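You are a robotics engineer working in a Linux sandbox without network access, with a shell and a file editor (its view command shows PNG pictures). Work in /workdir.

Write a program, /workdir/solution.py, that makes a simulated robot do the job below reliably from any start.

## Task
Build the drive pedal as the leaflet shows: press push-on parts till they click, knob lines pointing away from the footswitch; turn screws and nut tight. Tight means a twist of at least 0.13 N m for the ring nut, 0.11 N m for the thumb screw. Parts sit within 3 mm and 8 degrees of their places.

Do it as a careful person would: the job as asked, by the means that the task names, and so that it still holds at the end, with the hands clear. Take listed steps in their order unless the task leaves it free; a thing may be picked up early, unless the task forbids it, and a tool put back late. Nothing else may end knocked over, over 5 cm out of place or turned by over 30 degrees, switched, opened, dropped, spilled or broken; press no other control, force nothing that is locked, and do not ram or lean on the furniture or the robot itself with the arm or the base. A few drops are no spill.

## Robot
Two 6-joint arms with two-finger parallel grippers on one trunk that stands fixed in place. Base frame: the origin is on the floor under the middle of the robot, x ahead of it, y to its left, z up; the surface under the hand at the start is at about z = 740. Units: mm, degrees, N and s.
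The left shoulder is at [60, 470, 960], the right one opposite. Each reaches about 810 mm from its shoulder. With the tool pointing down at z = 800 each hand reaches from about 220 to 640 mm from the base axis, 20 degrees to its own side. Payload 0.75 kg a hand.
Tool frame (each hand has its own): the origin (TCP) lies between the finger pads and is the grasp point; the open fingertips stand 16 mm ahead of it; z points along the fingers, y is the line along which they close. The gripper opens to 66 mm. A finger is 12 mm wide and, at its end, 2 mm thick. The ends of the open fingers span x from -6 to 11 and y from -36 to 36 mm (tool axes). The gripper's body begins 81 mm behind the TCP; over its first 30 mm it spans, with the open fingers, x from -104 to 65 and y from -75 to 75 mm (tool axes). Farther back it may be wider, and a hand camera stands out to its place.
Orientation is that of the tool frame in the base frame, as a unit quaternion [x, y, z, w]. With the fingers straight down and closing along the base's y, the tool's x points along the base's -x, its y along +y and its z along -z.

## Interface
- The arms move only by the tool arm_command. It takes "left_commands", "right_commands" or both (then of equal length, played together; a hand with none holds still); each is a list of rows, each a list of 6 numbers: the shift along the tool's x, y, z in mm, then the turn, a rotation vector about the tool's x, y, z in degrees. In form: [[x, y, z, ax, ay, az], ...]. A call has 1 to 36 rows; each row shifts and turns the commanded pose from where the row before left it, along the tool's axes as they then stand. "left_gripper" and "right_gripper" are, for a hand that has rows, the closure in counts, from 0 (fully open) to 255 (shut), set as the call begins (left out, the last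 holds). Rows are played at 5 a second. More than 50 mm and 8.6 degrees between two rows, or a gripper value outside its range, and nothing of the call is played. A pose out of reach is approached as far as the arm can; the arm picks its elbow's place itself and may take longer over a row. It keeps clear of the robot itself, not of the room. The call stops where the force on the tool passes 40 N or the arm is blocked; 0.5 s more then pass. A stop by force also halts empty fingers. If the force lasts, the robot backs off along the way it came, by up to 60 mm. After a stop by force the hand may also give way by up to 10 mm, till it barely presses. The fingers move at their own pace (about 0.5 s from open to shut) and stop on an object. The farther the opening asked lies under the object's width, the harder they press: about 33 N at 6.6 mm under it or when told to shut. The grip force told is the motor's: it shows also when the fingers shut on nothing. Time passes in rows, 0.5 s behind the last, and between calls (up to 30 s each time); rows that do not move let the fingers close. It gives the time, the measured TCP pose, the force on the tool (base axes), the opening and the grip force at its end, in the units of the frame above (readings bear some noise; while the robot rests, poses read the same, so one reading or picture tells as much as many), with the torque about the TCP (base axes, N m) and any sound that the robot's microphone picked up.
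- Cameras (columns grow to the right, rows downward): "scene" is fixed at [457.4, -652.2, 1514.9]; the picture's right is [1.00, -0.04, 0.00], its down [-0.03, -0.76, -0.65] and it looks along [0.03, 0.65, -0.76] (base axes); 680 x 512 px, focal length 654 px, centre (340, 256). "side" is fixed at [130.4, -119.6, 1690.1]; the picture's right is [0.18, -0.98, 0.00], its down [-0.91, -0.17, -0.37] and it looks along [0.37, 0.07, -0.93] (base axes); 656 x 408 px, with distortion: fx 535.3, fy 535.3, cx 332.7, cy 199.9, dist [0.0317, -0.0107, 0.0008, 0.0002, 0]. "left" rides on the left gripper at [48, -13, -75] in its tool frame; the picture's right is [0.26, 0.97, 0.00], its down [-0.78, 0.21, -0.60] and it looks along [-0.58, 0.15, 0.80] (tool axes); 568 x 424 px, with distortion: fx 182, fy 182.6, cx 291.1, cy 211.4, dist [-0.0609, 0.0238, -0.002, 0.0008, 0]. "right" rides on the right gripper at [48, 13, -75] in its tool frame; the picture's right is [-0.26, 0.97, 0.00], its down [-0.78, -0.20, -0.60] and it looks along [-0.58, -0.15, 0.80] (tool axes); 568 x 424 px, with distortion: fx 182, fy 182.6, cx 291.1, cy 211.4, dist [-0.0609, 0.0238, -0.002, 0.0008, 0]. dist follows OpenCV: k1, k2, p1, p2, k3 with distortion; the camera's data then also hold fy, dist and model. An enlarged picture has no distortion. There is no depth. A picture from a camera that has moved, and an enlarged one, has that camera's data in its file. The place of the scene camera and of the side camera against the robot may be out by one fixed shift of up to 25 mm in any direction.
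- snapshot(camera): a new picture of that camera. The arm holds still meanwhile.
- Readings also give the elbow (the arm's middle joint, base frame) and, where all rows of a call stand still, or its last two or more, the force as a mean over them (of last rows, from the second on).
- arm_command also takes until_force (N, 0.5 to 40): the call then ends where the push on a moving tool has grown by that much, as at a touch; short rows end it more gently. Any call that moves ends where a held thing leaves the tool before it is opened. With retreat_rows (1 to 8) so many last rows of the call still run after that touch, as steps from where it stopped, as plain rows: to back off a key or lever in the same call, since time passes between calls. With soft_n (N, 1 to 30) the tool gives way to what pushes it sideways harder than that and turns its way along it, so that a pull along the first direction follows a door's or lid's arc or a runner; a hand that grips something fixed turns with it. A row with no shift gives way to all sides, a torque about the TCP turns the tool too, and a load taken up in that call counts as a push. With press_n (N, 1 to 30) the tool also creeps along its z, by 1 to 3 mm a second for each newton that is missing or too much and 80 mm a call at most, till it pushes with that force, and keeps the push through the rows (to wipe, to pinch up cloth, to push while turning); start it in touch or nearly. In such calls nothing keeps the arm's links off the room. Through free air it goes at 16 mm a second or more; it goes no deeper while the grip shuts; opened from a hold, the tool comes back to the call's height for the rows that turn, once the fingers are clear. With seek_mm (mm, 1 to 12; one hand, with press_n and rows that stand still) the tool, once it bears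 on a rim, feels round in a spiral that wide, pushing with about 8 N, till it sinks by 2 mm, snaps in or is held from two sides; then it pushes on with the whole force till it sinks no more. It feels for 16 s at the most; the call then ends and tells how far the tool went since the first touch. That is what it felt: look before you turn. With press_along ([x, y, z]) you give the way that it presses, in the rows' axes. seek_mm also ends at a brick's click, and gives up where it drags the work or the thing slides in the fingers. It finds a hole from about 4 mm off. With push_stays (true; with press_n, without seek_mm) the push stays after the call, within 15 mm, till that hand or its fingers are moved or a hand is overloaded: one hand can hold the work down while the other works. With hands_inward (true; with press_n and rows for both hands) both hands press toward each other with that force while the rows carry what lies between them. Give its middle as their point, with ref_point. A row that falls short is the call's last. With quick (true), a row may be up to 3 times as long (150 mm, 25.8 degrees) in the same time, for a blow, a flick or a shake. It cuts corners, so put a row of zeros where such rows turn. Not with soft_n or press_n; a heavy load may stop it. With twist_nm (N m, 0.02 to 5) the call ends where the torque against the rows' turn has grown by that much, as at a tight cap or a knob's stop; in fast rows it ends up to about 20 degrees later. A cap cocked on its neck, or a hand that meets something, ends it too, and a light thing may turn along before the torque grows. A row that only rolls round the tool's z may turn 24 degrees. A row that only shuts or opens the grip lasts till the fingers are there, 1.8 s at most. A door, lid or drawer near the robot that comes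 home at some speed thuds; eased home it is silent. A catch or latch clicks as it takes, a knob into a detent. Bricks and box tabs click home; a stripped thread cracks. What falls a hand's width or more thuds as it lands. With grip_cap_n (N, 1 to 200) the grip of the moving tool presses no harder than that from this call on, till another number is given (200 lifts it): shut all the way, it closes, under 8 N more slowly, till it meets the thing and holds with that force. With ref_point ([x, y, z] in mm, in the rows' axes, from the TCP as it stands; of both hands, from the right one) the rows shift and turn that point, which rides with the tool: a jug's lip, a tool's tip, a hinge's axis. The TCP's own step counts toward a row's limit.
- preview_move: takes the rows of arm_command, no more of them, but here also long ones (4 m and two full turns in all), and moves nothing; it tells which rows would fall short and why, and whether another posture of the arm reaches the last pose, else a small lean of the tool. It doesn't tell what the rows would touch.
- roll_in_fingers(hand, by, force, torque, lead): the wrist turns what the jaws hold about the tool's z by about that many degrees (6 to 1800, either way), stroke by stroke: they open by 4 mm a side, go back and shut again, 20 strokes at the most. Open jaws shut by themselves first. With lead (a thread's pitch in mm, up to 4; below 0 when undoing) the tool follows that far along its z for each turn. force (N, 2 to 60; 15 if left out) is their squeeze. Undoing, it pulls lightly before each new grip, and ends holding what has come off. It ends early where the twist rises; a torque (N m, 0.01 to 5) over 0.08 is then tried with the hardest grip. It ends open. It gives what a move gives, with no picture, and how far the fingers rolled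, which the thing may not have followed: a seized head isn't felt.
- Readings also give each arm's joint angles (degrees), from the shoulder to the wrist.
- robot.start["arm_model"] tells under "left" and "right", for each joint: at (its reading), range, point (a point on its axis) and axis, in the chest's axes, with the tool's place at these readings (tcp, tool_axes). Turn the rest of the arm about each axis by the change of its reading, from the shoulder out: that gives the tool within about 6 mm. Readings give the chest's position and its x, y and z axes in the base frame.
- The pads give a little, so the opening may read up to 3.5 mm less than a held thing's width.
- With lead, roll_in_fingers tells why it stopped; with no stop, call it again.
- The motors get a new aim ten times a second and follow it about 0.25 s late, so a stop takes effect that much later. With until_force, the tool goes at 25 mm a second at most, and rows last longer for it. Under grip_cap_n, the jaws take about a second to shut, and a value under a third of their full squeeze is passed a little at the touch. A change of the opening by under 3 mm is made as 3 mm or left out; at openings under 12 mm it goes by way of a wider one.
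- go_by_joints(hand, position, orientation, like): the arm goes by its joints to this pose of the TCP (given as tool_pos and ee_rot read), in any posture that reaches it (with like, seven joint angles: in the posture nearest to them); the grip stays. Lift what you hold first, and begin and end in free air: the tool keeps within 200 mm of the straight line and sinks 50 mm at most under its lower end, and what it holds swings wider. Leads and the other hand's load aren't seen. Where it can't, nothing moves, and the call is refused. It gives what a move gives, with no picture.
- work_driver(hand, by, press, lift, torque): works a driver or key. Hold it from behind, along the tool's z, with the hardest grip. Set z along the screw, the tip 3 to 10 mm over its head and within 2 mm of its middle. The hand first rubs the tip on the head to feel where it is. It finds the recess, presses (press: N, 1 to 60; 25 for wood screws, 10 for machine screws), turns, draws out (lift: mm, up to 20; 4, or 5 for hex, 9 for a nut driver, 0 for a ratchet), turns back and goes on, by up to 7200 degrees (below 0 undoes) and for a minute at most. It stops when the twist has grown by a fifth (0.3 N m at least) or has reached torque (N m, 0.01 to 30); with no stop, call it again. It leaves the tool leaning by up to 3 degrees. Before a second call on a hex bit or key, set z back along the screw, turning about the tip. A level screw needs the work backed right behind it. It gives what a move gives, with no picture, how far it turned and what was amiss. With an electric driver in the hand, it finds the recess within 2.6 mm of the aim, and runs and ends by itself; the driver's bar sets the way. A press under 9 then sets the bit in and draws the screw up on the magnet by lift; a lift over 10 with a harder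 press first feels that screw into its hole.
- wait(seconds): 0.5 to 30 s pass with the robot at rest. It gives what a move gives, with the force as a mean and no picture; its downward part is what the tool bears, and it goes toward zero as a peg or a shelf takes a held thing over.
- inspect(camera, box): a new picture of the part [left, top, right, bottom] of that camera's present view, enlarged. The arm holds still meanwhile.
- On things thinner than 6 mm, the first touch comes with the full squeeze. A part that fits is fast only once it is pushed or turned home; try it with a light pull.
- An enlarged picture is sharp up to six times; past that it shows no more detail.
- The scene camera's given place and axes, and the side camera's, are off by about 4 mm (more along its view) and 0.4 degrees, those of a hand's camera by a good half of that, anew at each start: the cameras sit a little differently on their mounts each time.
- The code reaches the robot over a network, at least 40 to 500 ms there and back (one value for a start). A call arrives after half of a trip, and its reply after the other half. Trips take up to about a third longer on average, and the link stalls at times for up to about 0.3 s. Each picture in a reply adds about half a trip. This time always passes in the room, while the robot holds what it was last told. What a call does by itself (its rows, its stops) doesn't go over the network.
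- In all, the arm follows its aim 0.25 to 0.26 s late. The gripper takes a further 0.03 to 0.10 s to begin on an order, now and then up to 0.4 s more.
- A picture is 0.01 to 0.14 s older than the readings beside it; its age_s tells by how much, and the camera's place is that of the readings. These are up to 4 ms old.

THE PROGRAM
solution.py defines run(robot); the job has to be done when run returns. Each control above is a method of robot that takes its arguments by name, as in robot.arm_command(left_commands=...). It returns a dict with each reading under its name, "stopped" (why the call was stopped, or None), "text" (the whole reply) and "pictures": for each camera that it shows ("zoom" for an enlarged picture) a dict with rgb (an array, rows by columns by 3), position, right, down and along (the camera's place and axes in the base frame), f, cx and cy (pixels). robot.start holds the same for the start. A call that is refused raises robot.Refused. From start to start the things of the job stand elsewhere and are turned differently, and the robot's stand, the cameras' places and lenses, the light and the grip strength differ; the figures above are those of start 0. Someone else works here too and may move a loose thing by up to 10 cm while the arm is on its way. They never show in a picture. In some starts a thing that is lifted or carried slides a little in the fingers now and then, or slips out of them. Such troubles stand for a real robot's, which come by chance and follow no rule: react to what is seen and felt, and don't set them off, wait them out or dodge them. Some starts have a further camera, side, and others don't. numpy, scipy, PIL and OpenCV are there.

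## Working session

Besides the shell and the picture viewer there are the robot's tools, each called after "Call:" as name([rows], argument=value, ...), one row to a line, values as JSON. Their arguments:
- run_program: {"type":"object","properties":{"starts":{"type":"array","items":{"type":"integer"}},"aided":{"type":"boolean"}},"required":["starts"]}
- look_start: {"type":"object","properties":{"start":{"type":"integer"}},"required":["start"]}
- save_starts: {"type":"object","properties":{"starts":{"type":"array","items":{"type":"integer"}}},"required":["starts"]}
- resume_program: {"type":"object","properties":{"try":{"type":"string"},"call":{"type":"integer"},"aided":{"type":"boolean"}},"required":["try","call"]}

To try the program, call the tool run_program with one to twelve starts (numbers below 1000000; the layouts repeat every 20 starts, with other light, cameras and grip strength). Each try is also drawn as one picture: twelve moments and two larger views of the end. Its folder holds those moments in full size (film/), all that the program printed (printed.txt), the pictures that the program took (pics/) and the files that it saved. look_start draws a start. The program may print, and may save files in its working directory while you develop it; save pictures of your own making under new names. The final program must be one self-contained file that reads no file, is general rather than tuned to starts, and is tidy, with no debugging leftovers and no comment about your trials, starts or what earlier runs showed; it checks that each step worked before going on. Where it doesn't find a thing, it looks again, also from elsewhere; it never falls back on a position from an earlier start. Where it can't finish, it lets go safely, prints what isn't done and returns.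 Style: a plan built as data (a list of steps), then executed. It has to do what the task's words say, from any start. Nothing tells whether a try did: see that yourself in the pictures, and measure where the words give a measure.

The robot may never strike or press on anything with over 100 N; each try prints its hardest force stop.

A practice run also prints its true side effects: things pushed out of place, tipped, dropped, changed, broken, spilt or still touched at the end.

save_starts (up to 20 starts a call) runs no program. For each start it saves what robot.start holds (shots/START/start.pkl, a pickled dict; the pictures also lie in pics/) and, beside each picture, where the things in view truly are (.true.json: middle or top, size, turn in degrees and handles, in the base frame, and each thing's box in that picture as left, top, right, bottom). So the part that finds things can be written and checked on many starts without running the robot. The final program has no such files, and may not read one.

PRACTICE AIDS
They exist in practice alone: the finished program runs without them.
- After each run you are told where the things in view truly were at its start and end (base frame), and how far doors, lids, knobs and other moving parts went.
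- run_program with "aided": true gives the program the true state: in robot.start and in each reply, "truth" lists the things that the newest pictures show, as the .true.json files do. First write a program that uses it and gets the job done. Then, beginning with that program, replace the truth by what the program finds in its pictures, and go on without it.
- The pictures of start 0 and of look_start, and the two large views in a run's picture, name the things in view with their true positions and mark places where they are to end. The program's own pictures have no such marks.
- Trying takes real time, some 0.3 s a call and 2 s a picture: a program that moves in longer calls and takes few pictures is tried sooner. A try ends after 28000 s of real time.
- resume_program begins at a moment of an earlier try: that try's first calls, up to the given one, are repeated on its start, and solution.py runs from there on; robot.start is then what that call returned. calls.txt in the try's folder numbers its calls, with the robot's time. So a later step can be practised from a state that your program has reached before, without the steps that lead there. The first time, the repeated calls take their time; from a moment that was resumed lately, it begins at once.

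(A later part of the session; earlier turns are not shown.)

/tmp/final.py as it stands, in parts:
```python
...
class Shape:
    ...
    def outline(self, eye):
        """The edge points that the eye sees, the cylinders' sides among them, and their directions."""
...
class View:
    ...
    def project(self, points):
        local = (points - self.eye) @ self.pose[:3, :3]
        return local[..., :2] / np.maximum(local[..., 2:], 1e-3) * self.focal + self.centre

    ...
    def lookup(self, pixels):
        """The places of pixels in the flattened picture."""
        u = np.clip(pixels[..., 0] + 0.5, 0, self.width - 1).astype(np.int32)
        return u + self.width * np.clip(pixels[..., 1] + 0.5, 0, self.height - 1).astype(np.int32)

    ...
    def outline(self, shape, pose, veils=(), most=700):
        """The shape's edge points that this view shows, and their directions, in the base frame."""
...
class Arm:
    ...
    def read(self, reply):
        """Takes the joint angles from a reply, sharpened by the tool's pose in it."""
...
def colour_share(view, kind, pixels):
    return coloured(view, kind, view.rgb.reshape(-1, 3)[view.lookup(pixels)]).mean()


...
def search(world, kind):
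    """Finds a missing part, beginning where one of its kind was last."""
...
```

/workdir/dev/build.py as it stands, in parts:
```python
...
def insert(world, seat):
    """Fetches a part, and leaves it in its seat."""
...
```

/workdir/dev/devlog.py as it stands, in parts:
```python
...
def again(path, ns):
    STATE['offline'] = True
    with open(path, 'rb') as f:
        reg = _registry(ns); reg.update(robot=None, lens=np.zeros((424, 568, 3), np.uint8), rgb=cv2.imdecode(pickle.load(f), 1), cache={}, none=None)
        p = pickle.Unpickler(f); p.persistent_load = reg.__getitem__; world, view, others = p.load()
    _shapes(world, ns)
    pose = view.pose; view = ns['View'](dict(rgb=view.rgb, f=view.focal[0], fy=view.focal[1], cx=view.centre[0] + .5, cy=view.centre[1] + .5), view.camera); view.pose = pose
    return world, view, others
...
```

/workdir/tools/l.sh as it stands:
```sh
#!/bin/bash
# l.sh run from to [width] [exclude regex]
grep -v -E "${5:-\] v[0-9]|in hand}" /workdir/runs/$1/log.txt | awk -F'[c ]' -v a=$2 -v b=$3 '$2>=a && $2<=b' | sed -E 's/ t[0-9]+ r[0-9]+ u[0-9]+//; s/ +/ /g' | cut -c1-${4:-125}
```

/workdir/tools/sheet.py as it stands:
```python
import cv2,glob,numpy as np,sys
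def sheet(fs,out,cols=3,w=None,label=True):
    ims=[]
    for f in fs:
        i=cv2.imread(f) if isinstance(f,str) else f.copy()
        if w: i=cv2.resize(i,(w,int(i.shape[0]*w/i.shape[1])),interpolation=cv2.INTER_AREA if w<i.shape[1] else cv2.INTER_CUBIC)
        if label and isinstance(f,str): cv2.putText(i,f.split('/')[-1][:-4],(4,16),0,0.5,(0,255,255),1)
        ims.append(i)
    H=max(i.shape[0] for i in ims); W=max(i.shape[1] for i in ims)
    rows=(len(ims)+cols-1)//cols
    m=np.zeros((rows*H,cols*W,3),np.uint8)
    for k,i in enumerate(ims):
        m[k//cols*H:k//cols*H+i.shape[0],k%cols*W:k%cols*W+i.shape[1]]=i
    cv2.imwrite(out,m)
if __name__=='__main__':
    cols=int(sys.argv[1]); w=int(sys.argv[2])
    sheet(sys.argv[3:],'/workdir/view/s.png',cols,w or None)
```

```bash
cd /workdir; tools/l.sh 052_start125 0 92 130 'in hand' | head -60; ls runs/052_start125/v00*.jpg | head -3
```

```text
[c0] STEP 0 find the parts
[c10] v1 r mat mat:0.85/7.0 plate:0.72/5.1 chi 8
[c12] v2 r mat:0.74/0.2 plate:0.76/0.3 chi 1
[c14] v3 r mat:0.77/2.7 plate:0.69/2.5 chi 9
[c17] v4 l mat:0.73/8.5 plate:0.68/6.4 chi 3
[c19] v5 l mat:0.58/2.5 plate:0.66/2.5 chi 4
[c21] v6 l mat:0.71/0.7 plate:0.74/0.5 chi 7
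[c23] v7 l mat:0.59/1.1 plate:0.75/1.5 shell:0.88/1.1 chi 25
[c25] v8 l mat:0.61/0.8 plate:0.69/0.7 shell:0.88/0.8 chi 7
[c27] v9 l mat:0.65/1.5 plate:0.73/1.4 shell:0.83/1.4 chi 21
[c29] v10 l mat:0.87/0.8 shell:0.91/1.0 board:0.70/1.0 chi 16
[c31] v11 l mat:0.63/2.1 plate:0.70/2.2 shell:0.84/1.8 board:0.74/1.4 chi 29
[c33] v12 l mat:0.87/0.5 shell:0.88/0.2 board:0.71/0.4 chi 3
[c36] v13 l mat:0.73/0.5 plate:0.69/1.7 shell:0.89/0.6 board:0.70/0.6 chi 8
[c38] v14 l mat:0.54/0.5 chi 2
[c40] v15 l mat:0.62/0.5 shell:0.97/0.5 board:0.72/0.5 chi 4
[c42] v16 l mat:0.54/0.1 chi 0
[c44] v17 l mat:0.56/0.5 board:0.62/0.6 chi 4
[c46] v18 l mat:0.59/0.5 shell:0.89/0.6 board:0.79/0.8 chi 6
[c48] v19 l mat:0.66/0.1 chi 0
[c50] v20 l mat:0.71/0.3 plate:0.67/0.8 shell:0.89/0.4 chi 7
[c52] v21 l mat:0.78/0.5 chi 2
[c54] v22 l mat:0.86/0.3 plate:0.81/0.3 shell:0.85/0.3 board:0.71/0.5 chi 10
[c56] v23 l mat:0.66/0.3 chi 1
[c59] v24 l mat:0.61/1.4 plate:0.68/1.6 shell:0.84/1.5 board:0.69/1.1 chi 25
[c61] v25 l mat:0.62/0.8 shell:0.81/0.7 board:0.55/0.4 chi 10
[c63] v26 l mat:0.67/0.9 shell:0.86/0.4 board:0.71/0.9 chi 13
[c65] v27 l mat:0.64/0.3 chi 1
[c67] v28 l mat:0.72/0.3 board:0.67/0.9 chi 3
[c69] v29 l mat:0.66/0.2 chi 1
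[c71] v30 l mat:0.62/0.1 chi 0
[c73] v31 l mat:0.58/0.2 chi 0
[c75] v32 l mat:0.56/0.2 chi 1
[c77] v33 l mat:0.59/0.4 shell:0.81/0.8 chi 3
[c79] v34 l mat:0.64/0.3 chi 1
[c82] v35 l mat:0.68/0.2 plate:0.99/0.2 chi 1
[c84] v36 l mat:0.74/0.7 chi 2
[c86] v37 l mat:0.78/0.3 plate:0.68/0.2 shell:0.86/0.3 chi 4
[c88] v38 l mat:0.67/0.4 plate:0.74/0.2 shell:0.79/0.1 chi 5
[c90] v39 l mat:0.72/0.7 plate:0.76/0.4 shell:0.84/0.3 board:0.72/0.9 chi 15
[c90] TROUBLE the battery is not to be seen
runs/052_start125/v0001.jpg
runs/052_start125/v0002.jpg
runs/052_start125/v0003.jpg
```

```bash
cd /workdir; tools/l.sh 052_start127 1740 2010 125 | sed 's/model.*//' | head -120
```

```text
[c1740] push 25 [-0.31 -0.38 -0.06 0.41 -0.5 -0.18] F [ 4 3 23] 
[c1741] push 28 [-1.84 -0.93 -4.04 0.16 -0.02 -0.26] F [ 5 5 24] 
[c1742] down (3.8052424878206303, -5.876021441508783e-05, 0.7779346343581925)
[c1745] sits cap 1.20 1.58 0.80 False
[c1750] push 4 [-0.66 -0.68 2.46 0.01 -0.05 0.01] F [ 6 5 13] 
[c1751] push 7 [-0.31 -0.39 2.42 0.16 -0.21 -0. ] F [-1 -1 13] 
[c1752] push 10 [-0.29 -0.46 2.32 0.26 -0.31 -0.05] F [ 6 5 17] 
[c1753] push 13 [-0.49 -0.44 2.33 0.33 -0.3 -0.08] F [ 4 3 19] 
[c1754] push 16 [-0.69 -0.65 2.13 0.31 -0.28 -0.08] F [ 5 4 21] 
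[c1755] push 19 [-0.94 -0.9 1.84 0.23 -0.27 -0.04] F [ 4 4 20] 
[c1756] ! arm_command None snap
[c1756] push 22 [-1.15 -1.11 1.36 0.21 -0.24 -0.05] F [ 1 0 26] 
[c1759] sits cap 1.03 0.57 0.62 True
[c1759] SAVED p18 call 1759
[c1759] STEP 19 fit the knob at (26, 0) on the board
[c1761] line 360.79
[c1763] line -1.63
[c1763] direct knob 0.00
[c1763] take knob right cost 0.00 z [-0. -0. -1.] [-0.01 -0.01 -1. ] [-0. -0. 7.] [ 348.57 -263.27 759.02]
[c1765] line 2.07
[c1768] at grip [-0.59 -0.19 -0.15 -0.02 0.1 0.13] [ 0. 0. -0.]
[c1769] gap 16.80 18
[c1771] line 0.70
[c1773] line -0.32
[c1778] line -0.05
[c1778] lined up [-0.01 0.19 0.63 -0.04 0.17 0.05]
[c1779] enter 11.80 10.50 [ 0.01 -0.24 10.5 0.12 -0.19 0.03] F [2 1 3] 
[c1780] enter 11.80 7.51 [-0.55 -0.85 7.51 -0.01 -0.09 0.04] F [-4 -3 2] 
[c1781] sink 3 -0.53 [-0.1 -0.17 -0.53 -0.02 0.03 -0. ] F [3 2 4] 
[c1782] line 359.82
[c1782] amiss -0.05
[c1783] sink 3 0.66 [ 0.45 0. 0.66 0.04 -0.07 -0.01] F [3 2 9] 
[c1784] sink 3 0.66 [ 0.4 0.02 0.66 0.03 -0.08 -0.01] F [3 2 9] 
[c1785] push 4 [ 0.92 0.33 0.54 0.12 -0.22 -0. ] F [ 4 4 13] 
[c1786] push 7 [ 0.94 0.35 0.62 0.14 -0.25 -0. ] F [-3 -2 10] 
[c1787] push 10 [ 0.96 0.16 0.41 0.2 -0.33 -0.05] F [ 9 6 15] 
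[c1788] push 13 [ 0.79 -0.07 0.42 0.14 -0.43 0.04] F [ 6 5 17] 
[c1789] push 16 [ 0.59 -0.18 0.42 0.14 -0.42 0.04] F [ 2 2 17] 
[c1790] push 19 [ 0.59 -0.17 0.32 0.12 -0.42 -0.02] F [ 2 1 20] 
[c1791] push 22 [ 0.51 -0.24 0.21 0.07 -0.47 -0.08] F [ 6 4 25] 
[c1792] push 25 [ 0.47 0.01 0.11 0.17 -0.45 -0.05] F [ 9 6 28] 
[c1793] push 28 [ 0.27 -0.08 -0.3 0.17 -0.45 -0.05] F [ 2 1 30] 
[c1794] push 31 [-0.27 -0.64 -1.5 0.12 -0.38 -0.06] F [10 6 30] 
[c1795] push 34 [-1.35 -1.08 -4.3 0.07 -0.17 0.2 ] F [ 6 5 30] 
[c1796] down (2.651624383174789, -8.763496680330718e-06, 0.21454875169275772)
[c1799] line 11.17
[c1799] sits knob 0.57 1.09 11.22 False
[c1801] line -0.14
[c1803] line 0.23
[c1803] sits knob 0.58 1.30 11.35 False
[c1803] TROUBLE the knob is not in its place
[c1806] sits knob 0.58 1.30 11.35 False
[c1808] line -2.35
[c1810] line -0.37
[c1810] direct knob 12.24
[c1810] by stopover 1 12.30
[c1810] take knob right cost 12.24 z [ 0. 0. -1.] [-0.01 -0. -1. ] [0. 0. 7.] [ 355.69 -420.93 761.35]
[c1812] line 360.33
[c1817] at grip [-0.62 0.16 -0.05 -0.1 0.26 -0.02] [ 0. -0. 0.]
[c1818] gap 17.10 18
[c1820] line None
[c1822] line 359.64
[c1829] settle: refresh 4 [-1.16 -1.85 -4.97 -0.07 0.98 -0.13]
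[c1834] line 360.08
[c1834] lined up [ 1.43 2.52 4.46 0.61 -1.37 0.05]
[c1839] settle: refresh 4 [-2.59 -1.79 -4.4 -0.21 1.41 -0.02]
[c1844] line 359.95
[c1844] lined up [ 1.64 1.59 4.32 0.16 -0.91 -0.03]
[c1853] line 360.14
[c1853] lined up [ 1.19 1.59 4.06 0.12 -0.87 0.37]
[c1854] enter 11.80 17.22 [ 0.05 0.31 17.22 0.04 -0.15 0.08] F [ 0 0 14] 
[c1855] enter 11.80 17.11 [ 0.15 0.55 17.11 0.1 -0.19 0.08] F [ 2 1 14] 
[c1867] line 359.97
[c1867] lined up [ 0.99 0.98 3.94 0.17 -0.82 0.27]
[c1876] line 359.86
[c1876] lined up [ 0.68 0.57 4.04 0.52 -0.37 -0.01]
[c1879] settle: refresh 1 [-1.6 -1.6 -3.91 -0.55 0.69 0.07]
[c1887] line 360.20
[c1887] lined up [ 0.64 0.44 3.67 0.53 -0.67 0.14]
[c1888] enter 11.80 16.65 [ 0.54 0.35 16.65 0.18 -0.17 -0.02] F [ 1 1 16] 
[c1889] enter 11.80 16.64 [ 0.64 0.59 16.64 0.24 -0.21 -0.03] F [-3 -2 14] 
[c1900] line 360.04
[c1900] lined up [ 1.01 0.27 3.68 0.79 -0.75 -0.17]
[c1910] line 359.63
[c1910] lined up [ 0.93 0.57 3.64 0.56 -0.69 -0.39]
[c1919] line 360.25
[c1919] lined up [ 1.3 0.37 3.58 0.85 -0.48 0.39]
[c1920] enter 11.80 16.43 [ 0.46 0.02 16.43 0.13 -0.16 -0.02] F [ 2 1 16] 
[c1921] enter 11.80 16.43 [ 0.43 0.1 16.43 0.15 -0.18 -0.02] F [-3 -2 12] 
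[c1933] line -0.22
[c1933] lined up [ 2.45 0.32 3.49 1.45 -0.67 -0.31]
[c1942] line 360.01
[c1942] lined up [ 1.39 -0.08 3.51 0.85 -1.03 -0.26]
[c1952] line 360.14
[c1952] lined up [ 1.19 -0.11 3.46 0.99 -0.55 0.29]
[c1953] enter 11.80 16.43 [ 0.67 0.15 16.43 0.07 -0.22 0.02] F [ 2 -1 15] 
[c1954] enter 11.80 16.43 [ 0.78 0.18 16.43 0.16 -0.34 0.02] F [ 0 -1 15] 
[c1966] line 360.10
[c1966] lined up [ 0.52 0.21 3.45 0.83 -0.32 0.15]
[c1972] settle: refresh 5 [-1.22 -1.57 -3.39 -0.29 1.03 0.11]
[c1976] line 359.95
[c1976] lined up [ 0.01 1.31 3.91 0.24 -1.26 -0.05]
[c1978] settle: refresh 1 [-1.13 -1.65 -3.89 -0.41 0.88 0.02]
[c1986] line 360.15
[c1986] lined up [ 0.63 0.9 3.57 0.19 -1.48 0.33]
[c1987] enter 11.80 16.41 [ 0.58 0.36 16.41 0.13 -0.16 -0.03] F [ 1 2 15] 
[c1988] enter 11.80 16.39 [ 0.71 0.51 16.39 0.25 -0.31 -0.02] F [ 4 3 16] 
[c1992] settle: refresh 1 [-1.99 -0.99 -3.52 -0.55 0.95 0.14]
[c1994] settle: refresh 2 [-2.22 -1.4 -3.5 -0.87 1.12 0.11]
[c2001] line 359.73
[c2001] lined up [ 1.56 0.62 3.48 1.17 -0.42 0.02]
[c2008] settle: refresh 6 [-1.9 -0.89 -3.52 -0.81 0.65 0.2 ]
```

```bash
cd /workdir; cat > tools/clicks.py <<'E'
import re, sys, glob
for d in sorted(sum((glob.glob('/workdir/runs/'+p) for p in sys.argv[1:]), [])):
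    out=[]; cur=None; snap=False; last=None; top=False; seq=[]
    for l in open(d+'/log.txt'):
        m=re.search(r'STEP \d+ fit the (\w+)',l)
        if m: cur=m.group(1)[:4]; top=False
        if 'snap' in l and ' ! ' in l: snap=True
        m=re.search(r'\] (push|sink|enter) (\S+) .*F \[\s*(\S+)\s+(\S+)\s+(\S+)\]',l)
        if m:
            last=(m.group(2) if m.group(1)=='push' else '0', m.group(5))
            if snap: out.append(f"{cur}{'^' if top else ':'}{last[0]}/{last[1]}"); snap=False; last=None
        elif last and re.search(r'\] (down|sits|TROUBLE)',l):
            if last[0]!='0': out.append(f"{cur}{'^' if top else ':'}NO{last[0]}/{last[1]}")
            last=None
        if '] down' in l: top=True
        if '] take' in l: top=False
    print(d[-8:], ' '.join(out))
E
python3 tools/clicks.py '052_*' '045_*'
```

```text
_start72 tran:4/13 tran:7/16 tran:0/11 lamp:13/23 yell:0/12 blue:10/21 cap:10/18 knob:25/26 knob:22/21 knob:31/24 knob:NO28/29 knob:NO22/34
_start73 tran:7/20 tran:7/17 tran:4/15 lamp:4/6 lamp^NO28/38 lamp^NO28/36 lamp^NO25/34 lamp^NO25/35 lamp^NO31/38
_start74 
_start75 tran:7/17 tran:4/12 tran:7/16 lamp:7/18 yell:0/12 blue:10/22
_start76 tran:7/17 tran:0/10 tran:0/11 lamp:13/23 yell:0/13 blue:7/16 cap:16/17 knob:22/26 knob:NO34/26 knob:16/18 knob:22/25
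_start77 tran:4/11 tran:4/10 tran:7/18 lamp:7/12 yell:0/12 blue:4/13
_start78 tran:0/11 tran:7/15 tran:7/13 lamp:16/28 yell:7/19 blue:7/16 cap:7/11 knob:25/29 knob:19/16 knob:10/10
_start79 tran:7/14 tran:4/12 tran:7/10 lamp:7/16 yell:4/10 blue:4/12
_start80 tran:7/19 tran:0/9 tran:4/13 lamp:4/13 yell:4/15 blue:0/10
_start81 tran:0/12 tran:16/20 tran:0/10 lamp:13/14 lamp^NO31/36 lamp^NO31/36 lamp^NO25/34 lamp^NO31/39 yell:7/17 blue:4/13
_start82 tran:7/17 tran:7/15 tran:7/19 lamp:7/17 yell:0/14 blue:0/13 cap:13/22 knob:19/20 knob:25/29 knob:16/18
_start83 tran:10/17 tran:7/17 tran:7/12 lamp:4/12 lamp^NO28/35 lamp^NO28/35 lamp^NO28/35 lamp^NO25/29 lamp^NO28/34
start108 tran:7/17 tran:4/10 tran:7/14 lamp:7/16 yell:7/18 blue:10/18 cap:NO28/19 cap^22/26 knob:19/20 knob:22/23 knob:25/25
start113 tran:10/20 tran:7/13 tran:10/19 lamp:16/19 yell:7/16 blue:0/8 cap:13/16 knob:34/30 knob:22/22 knob:25/25
start117 tran:7/18 tran:7/14 tran:7/16 lamp:19/18 yell:0/5 blue:7/15 cap:13/14 knob:16/18 knob:22/20 knob:22/20
start119 tran:10/19 tran:7/13 tran:4/11 lamp:7/16 yell:7/18 blue:7/16 cap:0/11 knob:19/18 knob:10/12 knob:25/26
start120 tran:7/16 tran:7/14 tran:10/18 lamp:16/27 yell:0/5 blue:4/12 cap:NO28/24 cap^16/14 knob:28/28 knob:19/15 knob:22/23
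start121 tran:4/10 tran:10/20 tran:4/10 lamp:10/12 yell:10/20 blue:7/18 cap:4/14 knob:25/27 knob:28/29 knob:19/20
start122 tran:0/5 tran:7/14 tran:7/19 lamp:10/20 yell:0/11 blue:4/12 cap:10/19 knob:22/23 knob:13/11 knob:25/25
start123 tran:7/15 tran:10/16 tran:7/18 lamp:16/16 yell:0/10 blue:4/13 cap:NO25/25 cap^19/22 knob:10/12 knob:19/20 knob:10/12
start124 tran:0/11 tran:7/18 tran:7/18 lamp:16/28 yell:7/19 blue:4/9 cap:13/16 knob:22/24 knob:7/13 knob:7/11
start125 
start126 tran:NO19/34 tran^7/12 tran:4/11 tran:4/11 lamp:16/17 yell:4/14 blue:7/14 cap:NO31/25 cap^19/22 knob:22/24 knob:37/30 knob:NO28/28 knob^NO31/35 knob^22/26
start127 tran:NO19/35 tran^7/10 tran:7/16 tran:10/22 lamp:10/20 yell:0/11 blue:4/9 cap:NO28/24 cap^22/26 knob:NO34/30
```

```bash
cd /workdir; tools/l.sh 052_start126 1670 1765 125 | sed 's/model.*//' | grep -v "\] line" | head -75
```

```text
[c1674] enter 11.80 11.39 [-0.06 -0.38 11.39 0.03 -0.07 0. ] F [-4 -3 7] 
[c1675] enter 11.80 11.39 [-0.15 -0.37 11.39 0.03 -0.05 -0.02] F [-9 -8 4] 
[c1680] settle: refresh 2 [1.18 0.89 2.01 0.02 0.06 0.06]
[c1683] settle: refresh 4 [1.63 1.2 2.52 0.05 0.05 0.04]
[c1691] enter 11.80 11.42 [-0.31 0.51 11.42 0.09 0.06 -0.01] F [2 2 9] 
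[c1692] enter 11.80 11.32 [-0.32 0.5 11.32 0.08 0.07 -0.01] F [-3 -2 8] 
[c1701] enter 11.80 8.82 [-0.91 -0.43 8.82 -0.03 0.17 -0.1 ] F [-6 -4 3] 
[c1702] enter 11.80 5.31 [-0.88 -0.55 5.31 -0.08 0.27 -0.12] F [-9 -7 1] 
[c1703] sink 3 -0.88 [ 0.27 -0.23 -0.88 0.02 -0.04 -0.02] F [-2 -3 2] 
[c1704] amiss -0.44
[c1705] sink 3 0.46 [-0.16 0.11 0.46 -0.04 0.07 0.01] F [1 0 6] 
[c1706] push 4 [ 0.28 0.32 0.15 0.03 -0.04 0. ] F [ 8 7 11] 
[c1707] push 7 [ 0.12 0.24 0.16 0.17 -0.08 0.01] F [ 0 0 11] 
[c1708] push 10 [-0.02 0.17 0.08 0.15 -0.03 -0.07] F [ 5 4 13] 
[c1709] push 13 [-0.2 0.09 0.27 0.14 0. 0. ] F [-3 -4 10] 
[c1710] push 16 [-0.09 0.09 -0.02 0.21 -0.09 -0. ] F [ 4 3 16] 
[c1711] push 19 [-0.1 -0.12 -0.03 0.2 -0.09 -0.01] F [ 3 2 18] 
[c1712] push 22 [-0.17 -0.2 -0.26 0.23 -0.12 -0.02] F [ 3 3 21] 
[c1713] push 25 [-0.19 -0.33 -0.36 0.28 -0.04 -0.09] F [ 1 1 24] 
[c1714] push 28 [-0.29 -0.32 -0.45 0.26 -0.03 -0.15] F [10 8 28] 
[c1715] ! arm_command stopped in row 6 (right hand): the force on the tool passed its limit at 40 N (the readings are from af
[c1716] down (2.042395360580566, -5.670915470545879e-06, 0.880755890596951)
[c1719] sits knob 1.17 0.11 0.48 False
[c1726] push 4 [-0.41 -0.6 2.47 -0.1 0.04 0.01] F [1 1 9] 
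[c1727] push 7 [-1.2 -0.37 2.1 -0.02 0.19 -0.05] F [ 5 4 12] 
[c1728] push 10 [-1.15 -0.45 1.87 0.03 0.05 -0.03] F [ 8 6 16] 
[c1729] push 13 [-1.03 -1.24 1.59 -0.07 0.09 -0.05] F [ 1 0 12] 
[c1730] push 16 [-1.03 -1.24 1.49 -0.07 0.09 -0.05] F [ 2 2 16] 
[c1731] push 19 [-1.1 -1.31 1.4 -0.1 0.13 -0.05] F [ 6 4 21] 
[c1732] push 22 [-1.04 -1.4 1.21 -0.07 0.13 -0.01] F [12 9 26] 
[c1733] push 25 [-1.18 -1.49 1.12 -0.05 0.2 -0.04] F [ 9 6 27] 
[c1734] push 28 [-1.36 -1.57 1.21 -0.06 0.22 -0.04] F [ 8 6 30] 
[c1735] push 31 [-1.35 -1.77 1.02 -0.08 0.24 0.04] F [14 9 35] 
[c1739] sits knob 0.45 1.36 1.22 False
[c1739] TROUBLE the knob is not home
[c1746] sits knob 0.58 1.53 0.45 False
[c1754] push 4 [-0.15 -0.21 1.57 -0.06 -0.05 0.03] F [-3 -2 10] 
[c1755] push 7 [-0.56 -0.61 1.66 -0.07 -0.04 0.02] F [-8 -6 8] 
[c1756] push 10 [-0.21 -0.32 1.35 -0. -0.15 0.03] F [ 8 5 17] 
[c1757] push 13 [-0.21 -0.29 1.33 0.05 -0.18 0.02] F [ 9 7 17] 
[c1758] push 16 [-0.85 -0.62 1.45 -0.03 -0.08 0.03] F [-2 -2 15] 
[c1759] push 19 [-0.76 -0.72 1.26 -0.04 -0.08 0.03] F [-2 -3 20] 
[c1760] ! arm_command None snap
[c1760] push 22 [-0.24 -1.12 0.15 -0.01 -0.09 -0.06] F [10 7 26] 
[c1763] sits knob 0.65 0.18 0.43 True
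[c1763] SAVED p21 call 1763
[c1763] STEP 22 put the mat back
```

```bash
cd /workdir; python3 tools/sheet.py 3 500 runs/052_start125/v00{13,14,15,16,17,19}.jpg; ls runs/052_start125/pics | head -5; ls runs/052_start125/pics | wc -l
```

```text
000_left.json
000_left.png
000_right.json
000_right.png
000_scene.json
576
```

View /workdir/view/s.png

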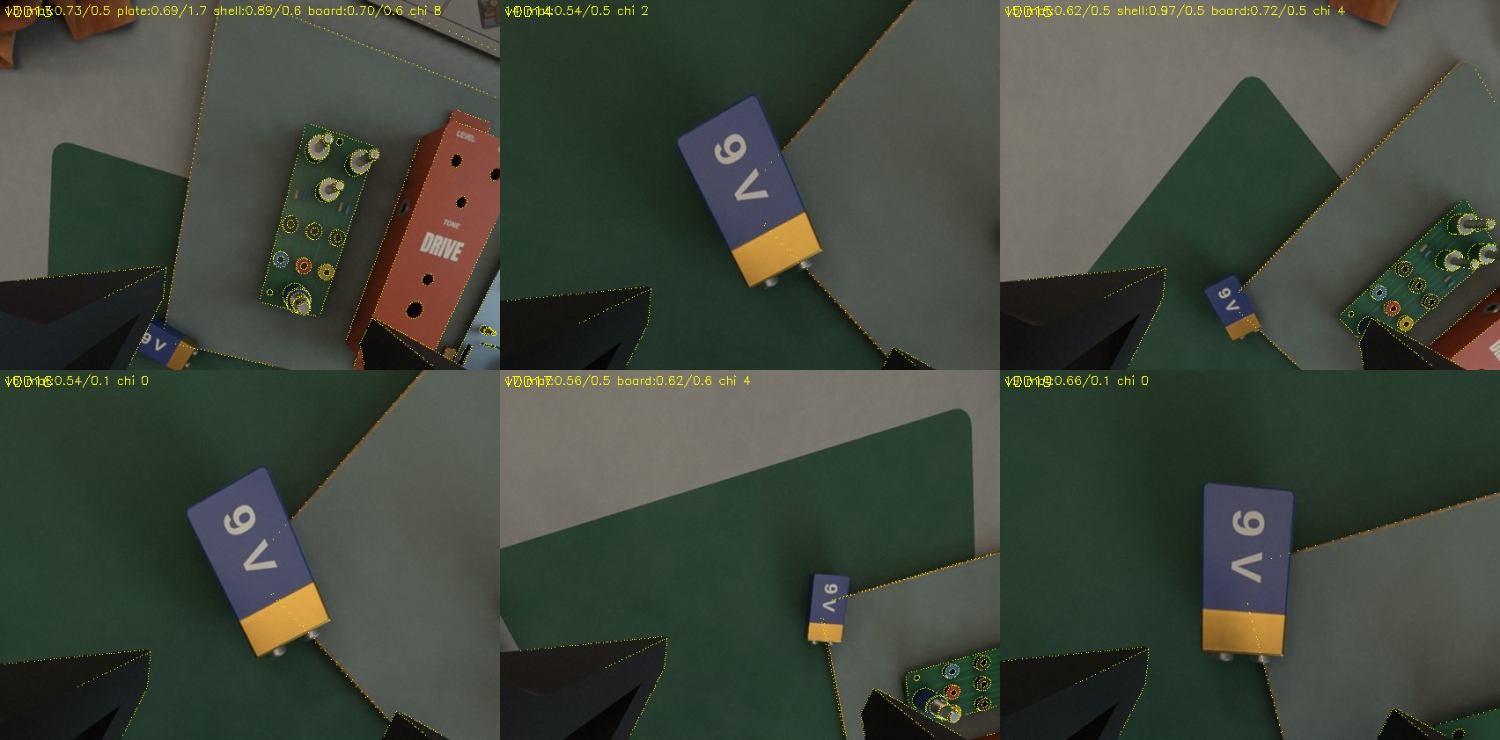

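```bash
cd /workdir; ls runs/052_start125/pics | sed -n 30,50p | tr '\n' ' '; cat dev/vis.py | sed -n 1,95p
```

```text
035_zoom.png 038_zoom.json 038_zoom.png 040_zoom.json 040_zoom.png 043_zoom.json 043_zoom.png 047_zoom.json 047_zoom.png 050_zoom.json 050_zoom.png 052_zoom.json 052_zoom.png 055_zoom.json 055_zoom.png 057_zoom.json 057_zoom.png 060_zoom.json 060_zoom.png 062_zoom.json 062_zoom.png from models import *  # DEV


# ---------------------------------------------------------------- pictures

def camera_pose(picture):
    u, _, v = np.linalg.svd(np.array([picture['right'], picture['down'], picture['along']], float).T)
    return frame(picture['position'], u @ v)


class View:
    """An undistorted picture and the camera that took it."""

    def __init__(self, picture, camera):
        self.rgb, self.camera, self.pose = picture['rgb'], camera, camera.pose
        self.height, self.width = self.rgb.shape[:2]
        self.focal = np.array([picture['f'], picture.get('fy', picture['f'])], float)
        self.centre = np.array([picture['cx'], picture['cy']], float) - 0.5
        self.brightness, self.cache = float(np.median(self.rgb[::4, ::4].mean(2))) + 4, {}
        self.grain = float(np.median(np.linalg.norm(self.smooth(0.7)[::4, 2::4] - self.smooth(0.7)[::4, :-2:4], axis=2)))

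    @property
    def eye(self):
        return self.pose[:3, 3]

    def project(self, points):
        local = (points - self.eye) @ self.pose[:3, :3]
        return local[..., :2] / np.maximum(local[..., 2:], 1e-3) * self.focal + self.centre

    def scale(self, point):
        """Pixels for each millimetre at that point."""
        return self.focal[0] / max((point - self.eye) @ self.pose[:3, 2], 10.0)

    def rays(self, pixels):
        flat = (np.asarray(pixels, float) - self.centre) / self.focal
        return np.concatenate([flat, np.ones_like(flat[..., :1])], -1) @ self.pose[:3, :3].T

    def on_level(self, pixels, z):
        rays = self.rays(pixels)
        return self.eye + rays * (z - self.eye[2]) / np.minimum(rays[..., 2:], -1e-3)

    def inside(self, pixels, margin=4):
        return ((pixels > margin) & (pixels < np.array([self.width, self.height]) - 1 - margin)).all(-1)

    def normals(self, points, tangents):
        """The pixels of edge points, and the edges' normals in the picture."""
        pixels = self.project(points)
        run = unit(self.project(points + 0.1 * tangents) - pixels)
        return pixels, np.stack([-run[..., 1], run[..., 0]], -1)

    def slopes(self, points, normals, pivot):
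        """How each point moves along its normal when it is shifted, or turned about the pivot."""
        local = (points - self.eye) @ self.pose[:3, :3]
        scaled = normals * self.focal / local[:, 2:]
        shift = np.c_[scaled, -(scaled * local[:, :2]).sum(1) / local[:, 2]] @ self.pose[:3, :3].T
        return np.c_[shift, np.cross(points - pivot, shift) * DEG]

    def smooth(self, blur):
        if blur not in self.cache:
            self.cache[blur] = cv2.GaussianBlur(np.sqrt(self.rgb.astype(np.float32) + 6) * 16, (0, 0), blur)
        return self.cache[blur]

    def sample(self, pixels, blur):
        pixels = pixels.astype(np.float32)
        return cv2.remap(self.smooth(blur), pixels[..., 0], pixels[..., 1], cv2.INTER_LINEAR,
                         borderMode=cv2.BORDER_REPLICATE)

    def lookup(self, pixels):
        """The places of pixels in the flattened picture."""
        u = np.clip(pixels[..., 0] + 0.5, 0, self.width - 1).astype(np.int32)
        return u + self.width * np.clip(pixels[..., 1] + 0.5, 0, self.height - 1).astype(np.int32)

    def ridges(self):
        """The picture's sharp edges as thin lines, and the direction of their normals."""
        if 'ridges' not in self.cache:
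            image = self.smooth(1.0)
            gx, gy = cv2.Sobel(image, -1, 1, 0), cv2.Sobel(image, -1, 0, 1)
            xx, yy, xy = [cv2.transform(a, np.ones((1, 3))) for a in (gx * gx, gy * gy, gx * gy)]
            angle, size = 0.5 * np.arctan2(2 * xy, xx - yy), np.sqrt(xx + yy)
            floor = max(16.0, 2.6 * float(np.median(size)))
            thin = cv2.Canny((size * np.cos(angle)).astype(np.int16), (size * np.sin(angle)).astype(np.int16),
                             floor, 2 * floor, L2gradient=True) > 0
            self.cache['ridges'] = thin & (size > 0.9 * cv2.GaussianBlur(size, (0, 0), 3) + 0.25 * floor), angle / DEG
        return self.cache['ridges']

    def edge_scores(self, pixels, normals, spread):
        """How well each of these outline points lies on an edge of its direction (0 to 1)."""
        if 'distances' not in self.cache:
            thin, angle = self.ridges()
            maps = np.array([cv2.distanceTransform((~thin | (np.abs(wrap(angle - 22.5 * k, 180)) > 22)).astype(np.uint8),
                                                   cv2.DIST_L2, 3) for k in range(8)])
            maps = (4 * np.minimum(maps, 63.5)).astype(np.uint8)
            maps[:, [0, -1]] = maps[:, :, [0, -1]] = 255
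            self.cache['distances'] = maps.ravel()
        table = np.r_[np.exp(-0.5 * (np.arange(255) / 4 / spread) ** 2), 0.2].astype(np.float32)
```

```bash
cd /workdir; python3 - <<'E'
import cv2, numpy as np, glob
np.set_printoptions(precision=2, suppress=True)
fs=sorted(glob.glob('runs/052_start125/pics/*_zoom.png'))
print(len(fs), fs[15], fs[17])
im=cv2.imread(fs[15])[...,::-1].astype(float); print(im.shape)
for name,(u,v) in dict(top=(0.48,0.33),top2=(0.56,0.47),top3=(0.42,0.42),side=(0.38,0.36),band=(0.56,0.67),mat=(0.8,0.5),green=(0.2,0.3)).items():
    p=im[int(v*424)-3:int(v*424)+3,int(u*568)-3:int(u*568)+3].reshape(-1,3).mean(0)+4
    print(name,p-4, 'red %.2f blue %.2f'%(np.log(p[0]/p[1]),np.log(p[2]/p[1])))
# colour cast of the mat over the runs
for d in sorted(glob.glob('runs/052_*')):
    out=[]
    for side in ('left','right'):
        im=cv2.imread(f'{d}/pics/000_{side}.png')[...,::-1].astype(float).reshape(-1,3)+4
        r,b=np.log(im[:,0]/im[:,1]),np.log(im[:,2]/im[:,1]); ok=(abs(r)<.3)&(abs(b)<.3)&(im.mean(1)>60)
        out.append('%s r%.2f b%.2f L%.0f'%(side[0],np.median(r[ok]),np.median(b[ok]),np.median(im[ok].mean(1))))
    print(d[-8:],*out)
E
```

```text
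284 runs/052_start125/pics/050_zoom.png runs/052_start125/pics/055_zoom.png
(421, 568, 3)
top [71.94 73.5  97.72] red -0.02 blue 0.27
top2 [71.92 73.25 97.97] red -0.02 blue 0.28
top3 [74.56 75.83 98.08] red -0.02 blue 0.25
side [60.72 64.39 87.81] red -0.06 blue 0.29
band [202.89 150.33  64.56] red 0.29 blue -0.81
mat [80.36 84.86 75.78] red -0.05 blue -0.11
green [34.5  51.03 35.86] red -0.36 blue -0.32
start108 l r0.00 b-0.02 L154 r r-0.06 b-0.02 L134
start113 l r-0.07 b-0.01 L143 r r-0.18 b0.03 L165
start117 l r0.01 b-0.07 L145 r r-0.11 b-0.02 L135
start119 l r-0.03 b-0.02 L153 r r-0.05 b0.00 L155
start120 l r0.01 b-0.06 L152 r r-0.09 b-0.03 L157
start121 l r0.01 b-0.08 L144 r r-0.14 b-0.01 L153
start122 l r-0.01 b0.00 L157 r r-0.10 b0.02 L157
start123 l r-0.04 b0.00 L131 r r-0.14 b-0.01 L127
start124 l r-0.03 b-0.02 L159 r r-0.19 b0.04 L148
start125 l r-0.02 b-0.06 L120 r r-0.09 b-0.01 L154
start126 l r0.01 b-0.07 L147 r r-0.10 b-0.01 L138
start127 l r-0.04 b-0.07 L150 r r-0.10 b-0.05 L143
```

```bash
cd /workdir; cat > tools/hues.py <<'E'
import sys, glob, re, collections; sys.path.insert(0,'/workdir/dev')
import build as M, devlog, numpy as np, cv2
rows=collections.defaultdict(list)
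for d in sorted(glob.glob('/workdir/runs/'+sys.argv[1])):
    log={int(m.group(1)):m.group(2) for m in re.finditer(r'\] v(\d+) . (.*)',open(d+'/log.txt').read())}
    for f in sorted(glob.glob(d+'/k*.pkl')):
        w,v,(p,)=devlog.again(f,vars(M))
        if p.seat or any(a.held is p for a in w.arms): continue
        m=re.search(p.name+r':([\d.]+)/([\d.]+)',log.get(int(f[-8:-4]),''))
        if not m or float(m.group(1))<.5: continue
        M.say=M.note=lambda *a:None
        w.fit(v,[p])
        pts=v.outline(p.shape,p.pose,[],400)[0]
        if len(pts)<10: continue
        c=cv2.convexHull(v.project(pts).astype(np.float32))[:,0]; mid=(c.min(0)+c.max(0))/2
        px=(mid+(c-mid)[:,None]*np.sqrt(np.linspace(.03,.88,10))[:,None]).reshape(-1,2)
        rgb=v.rgb.reshape(-1,3)[v.lookup(px)]+4.
        r,b=np.log(rgb[:,0]/rgb[:,1]),np.log(rgb[:,2]/rgb[:,1])
        rows[p.name].append((M.colour_share(v,p.kind,px),d[-3:],f[-8:-4],v.camera.name[0],np.median(r),np.median(b),np.median(rgb.mean(1))/v.brightness))
for k,rs in rows.items():
    rs.sort(); s=np.array([r[0] for r in rs])
    print(k,'need',M.KINDS[k].share,'n',len(s),'fail',(s<M.KINDS[k].share).sum(),'pct',np.percentile(s,[0,5,25,50]).round(2))
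    print('    ',' | '.join('%.2f %s/%s%s r%.2f b%.2f l%.2f'%r for r in rs[:4]))
E
time python3 tools/hues.py '052_*' 2>&1 | cut -c1-220
```

```text
shell need 0.5 n 58 fail 0 pct [0.66 0.88 0.91 0.93]
     0.67 127/0010l r0.32 b-0.06 l1.58 | 0.85 117/0207r r0.71 b-0.40 l1.14 | 0.87 124/0192r r0.63 b-0.33 l1.10 | 0.89 113/0214r r0.65 b-0.40 l1.31
board need 0 n 57 fail 0 pct [1. 1. 1. 1.]
     1.00 108/0010l r-0.44 b-0.35 l0.67 | 1.00 108/0011l r-0.43 b-0.18 l0.71 | 1.00 108/0104r r-0.34 b-0.31 l0.74 | 1.00 108/0105r r-0.46 b-0.37 l0.72
battery need 0.25 n 110 fail 7 pct [0.   0.13 0.51 0.59]
     0.00 120/0080r r0.10 b-0.69 l1.95 | 0.01 117/0096l r0.05 b0.12 l1.30 | 0.01 121/0106l r0.03 b0.14 l1.68 | 0.02 121/0013l r0.03 b0.13 l1.75
knob need 0.5 n 154 fail 11 pct [0.37 0.48 0.62 0.82]
     0.37 123/0134r r-0.06 b-0.13 l0.91 | 0.38 121/0116r r-0.07 b-0.09 l0.91 | 0.41 117/0074r r-0.05 b-0.11 l0.91 | 0.45 113/0124r r-0.12 b-0.11 l0.94
cap need 0.45 n 77 fail 1 pct [0.4  0.62 0.75 0.81]
     0.40 122/0061r r-0.20 b0.16 l0.66 | 0.55 122/0331r r-0.17 b0.08 l0.52 | 0.57 120/0069r r-0.09 b0.04 l0.50 | 0.57 108/0309r r0.00 b0.00 l0.47
transistor need 0.55 n 174 fail 0 pct [0.65 0.82 0.94 0.98]
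     0.65 124/0117r r-0.20 b0.02 l0.97 | 0.67 127/0126r r-0.04 b-0.16 l0.68 | 0.75 126/0076r r0.06 b-0.11 l0.95 | 0.76 124/0111r r-0.14 b-0.01 l1.69
lamp need 0.45 n 52 fail 0 pct [0.5  0.57 0.73 0.89]
     0.50 120/0128r r0.73 b-0.03 l0.75 | 0.54 123/0217r r0.78 b-0.31 l0.55 | 0.55 127/0167r r0.83 b-0.07 l0.49 | 0.59 127/0169r r0.83 b-0.12 l0.63
yellow capacitor need 0.15 n 42 fail 0 pct [0.38 0.39 0.51 0.66]
     0.38 120/0140r r-0.02 b-0.36 l1.00 | 0.39 127/0183r r-0.01 b-0.29 l1.10 | 0.39 126/0153r r-0.05 b-0.17 l1.03 | 0.39 119/0150r r0.03 b-0.26 l1.13
blue capacitor need 0.15 n 66 fail 0 pct [0.33 0.55 0.81 0.97]
     0.33 127/0192r r-0.09 b0.00 l0.42 | 0.46 117/0194r r-0.11 b0.13 l1.11 | 0.54 120/0154r r-0.23 b0.33 l0.82 | 0.54 117/0195r r-0.27 b0.27 l0.78
screw need 0.45 n 175 fail 1 pct [0.3  0.72 0.85 0.95]
     0.30 117/0256r r0.01 b-0.10 l0.66 | 0.49 127/0261r r0.23 b-0.69 l0.75 | 0.60 127/0277l r0.04 b-0.64 l1.28 | 0.68 127/0065r r0.22 b-0.88 l0.54
washer need 0.45 n 33 fail 0 pct [0.67 0.67 0.73 0.82]
     0.67 120/0236r r-0.04 b-0.03 l1.88 | 0.67 127/0315r r-0.04 b-0.05 l1.70 | 0.67 120/0238r r-0.05 b-0.03 l1.89 | 0.68 127/0316r r0.00 b-0.08 l1.65
nut need 0.35 n 33 fail 3 pct [0.17 0.25 0.54 0.65]
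     0.17 108/0261r r0.10 b-0.09 l0.45 | 0.21 117/0297r r-0.05 b-0.05 l0.46 | 0.28 127/0323r r-0.03 b-0.04 l0.51 | 0.37 124/0271r r-0.14 b0.04 l0.49
real	2m9.174s
user	3m58.832s
sys	0m6.120s
```

```bash
cd /workdir; ls; ls dev tools; wc -l dev/*.py; du -sh runs; cat solution.py
```

```text
dev
pics
runs
shots
solution.py
start0
tools
view
dev:
__pycache__
arm.py
arm0.py
build.py
devlog.py
dv.py
find.py
geom.py
grasp.py
kin.py
lab.py
mat.py
models.py
motion.py
off.py
search.py
shape.py
vis.py
world.py

tools:
__pycache__
bench.py
bundle.py
clicks.py
close.py
cols.py
drift.py
ed.py
fing.py
fing2.py
fing3.py
fric.py
geofit.py
handfit.py
hues.py
ins.py
kinfit.py
l.sh
leaf.py
m2.py
make.py
miss.py
mkset.py
montage.py
ortho.py
partfit.py
plot.py
prep.py
prof.py
raybias.py
replay.py
sheet.py
surv.py
tri.py
truths.py
   291 dev/arm.py
    36 dev/arm0.py
   325 dev/build.py
    94 dev/devlog.py
    18 dev/dv.py
   248 dev/find.py
   112 dev/geom.py
   505 dev/grasp.py
    49 dev/kin.py
    21 dev/lab.py
   120 dev/mat.py
   144 dev/models.py
   159 dev/motion.py
    23 dev/off.py
   303 dev/search.py
   164 dev/shape.py
   203 dev/vis.py
   146 dev/world.py
  2961 total
4.1G	runs
import sys, os; sys.path.insert(0,'/workdir/dev')
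import build as M, devlog
from build import *
def run(robot):
    devlog.STATE.update(limit=9000, patience=25)
    EXP.update(truth=lambda part: '')
    w=make_world(devlog.Counted(robot))
    for n,step in enumerate(PLAN):
        say('STEP',n,step.title)
        t=carry_out(w,step)
        if t:
            say('GAVE UP',n,t); print('GAVE UP',n,t); break
        devlog.save(w,f'p{n}',vars(M))
    else: print('built; troubles', devlog.STATE.get('troubles',0))
    carry_out(w,CLEAR_HANDS)
```

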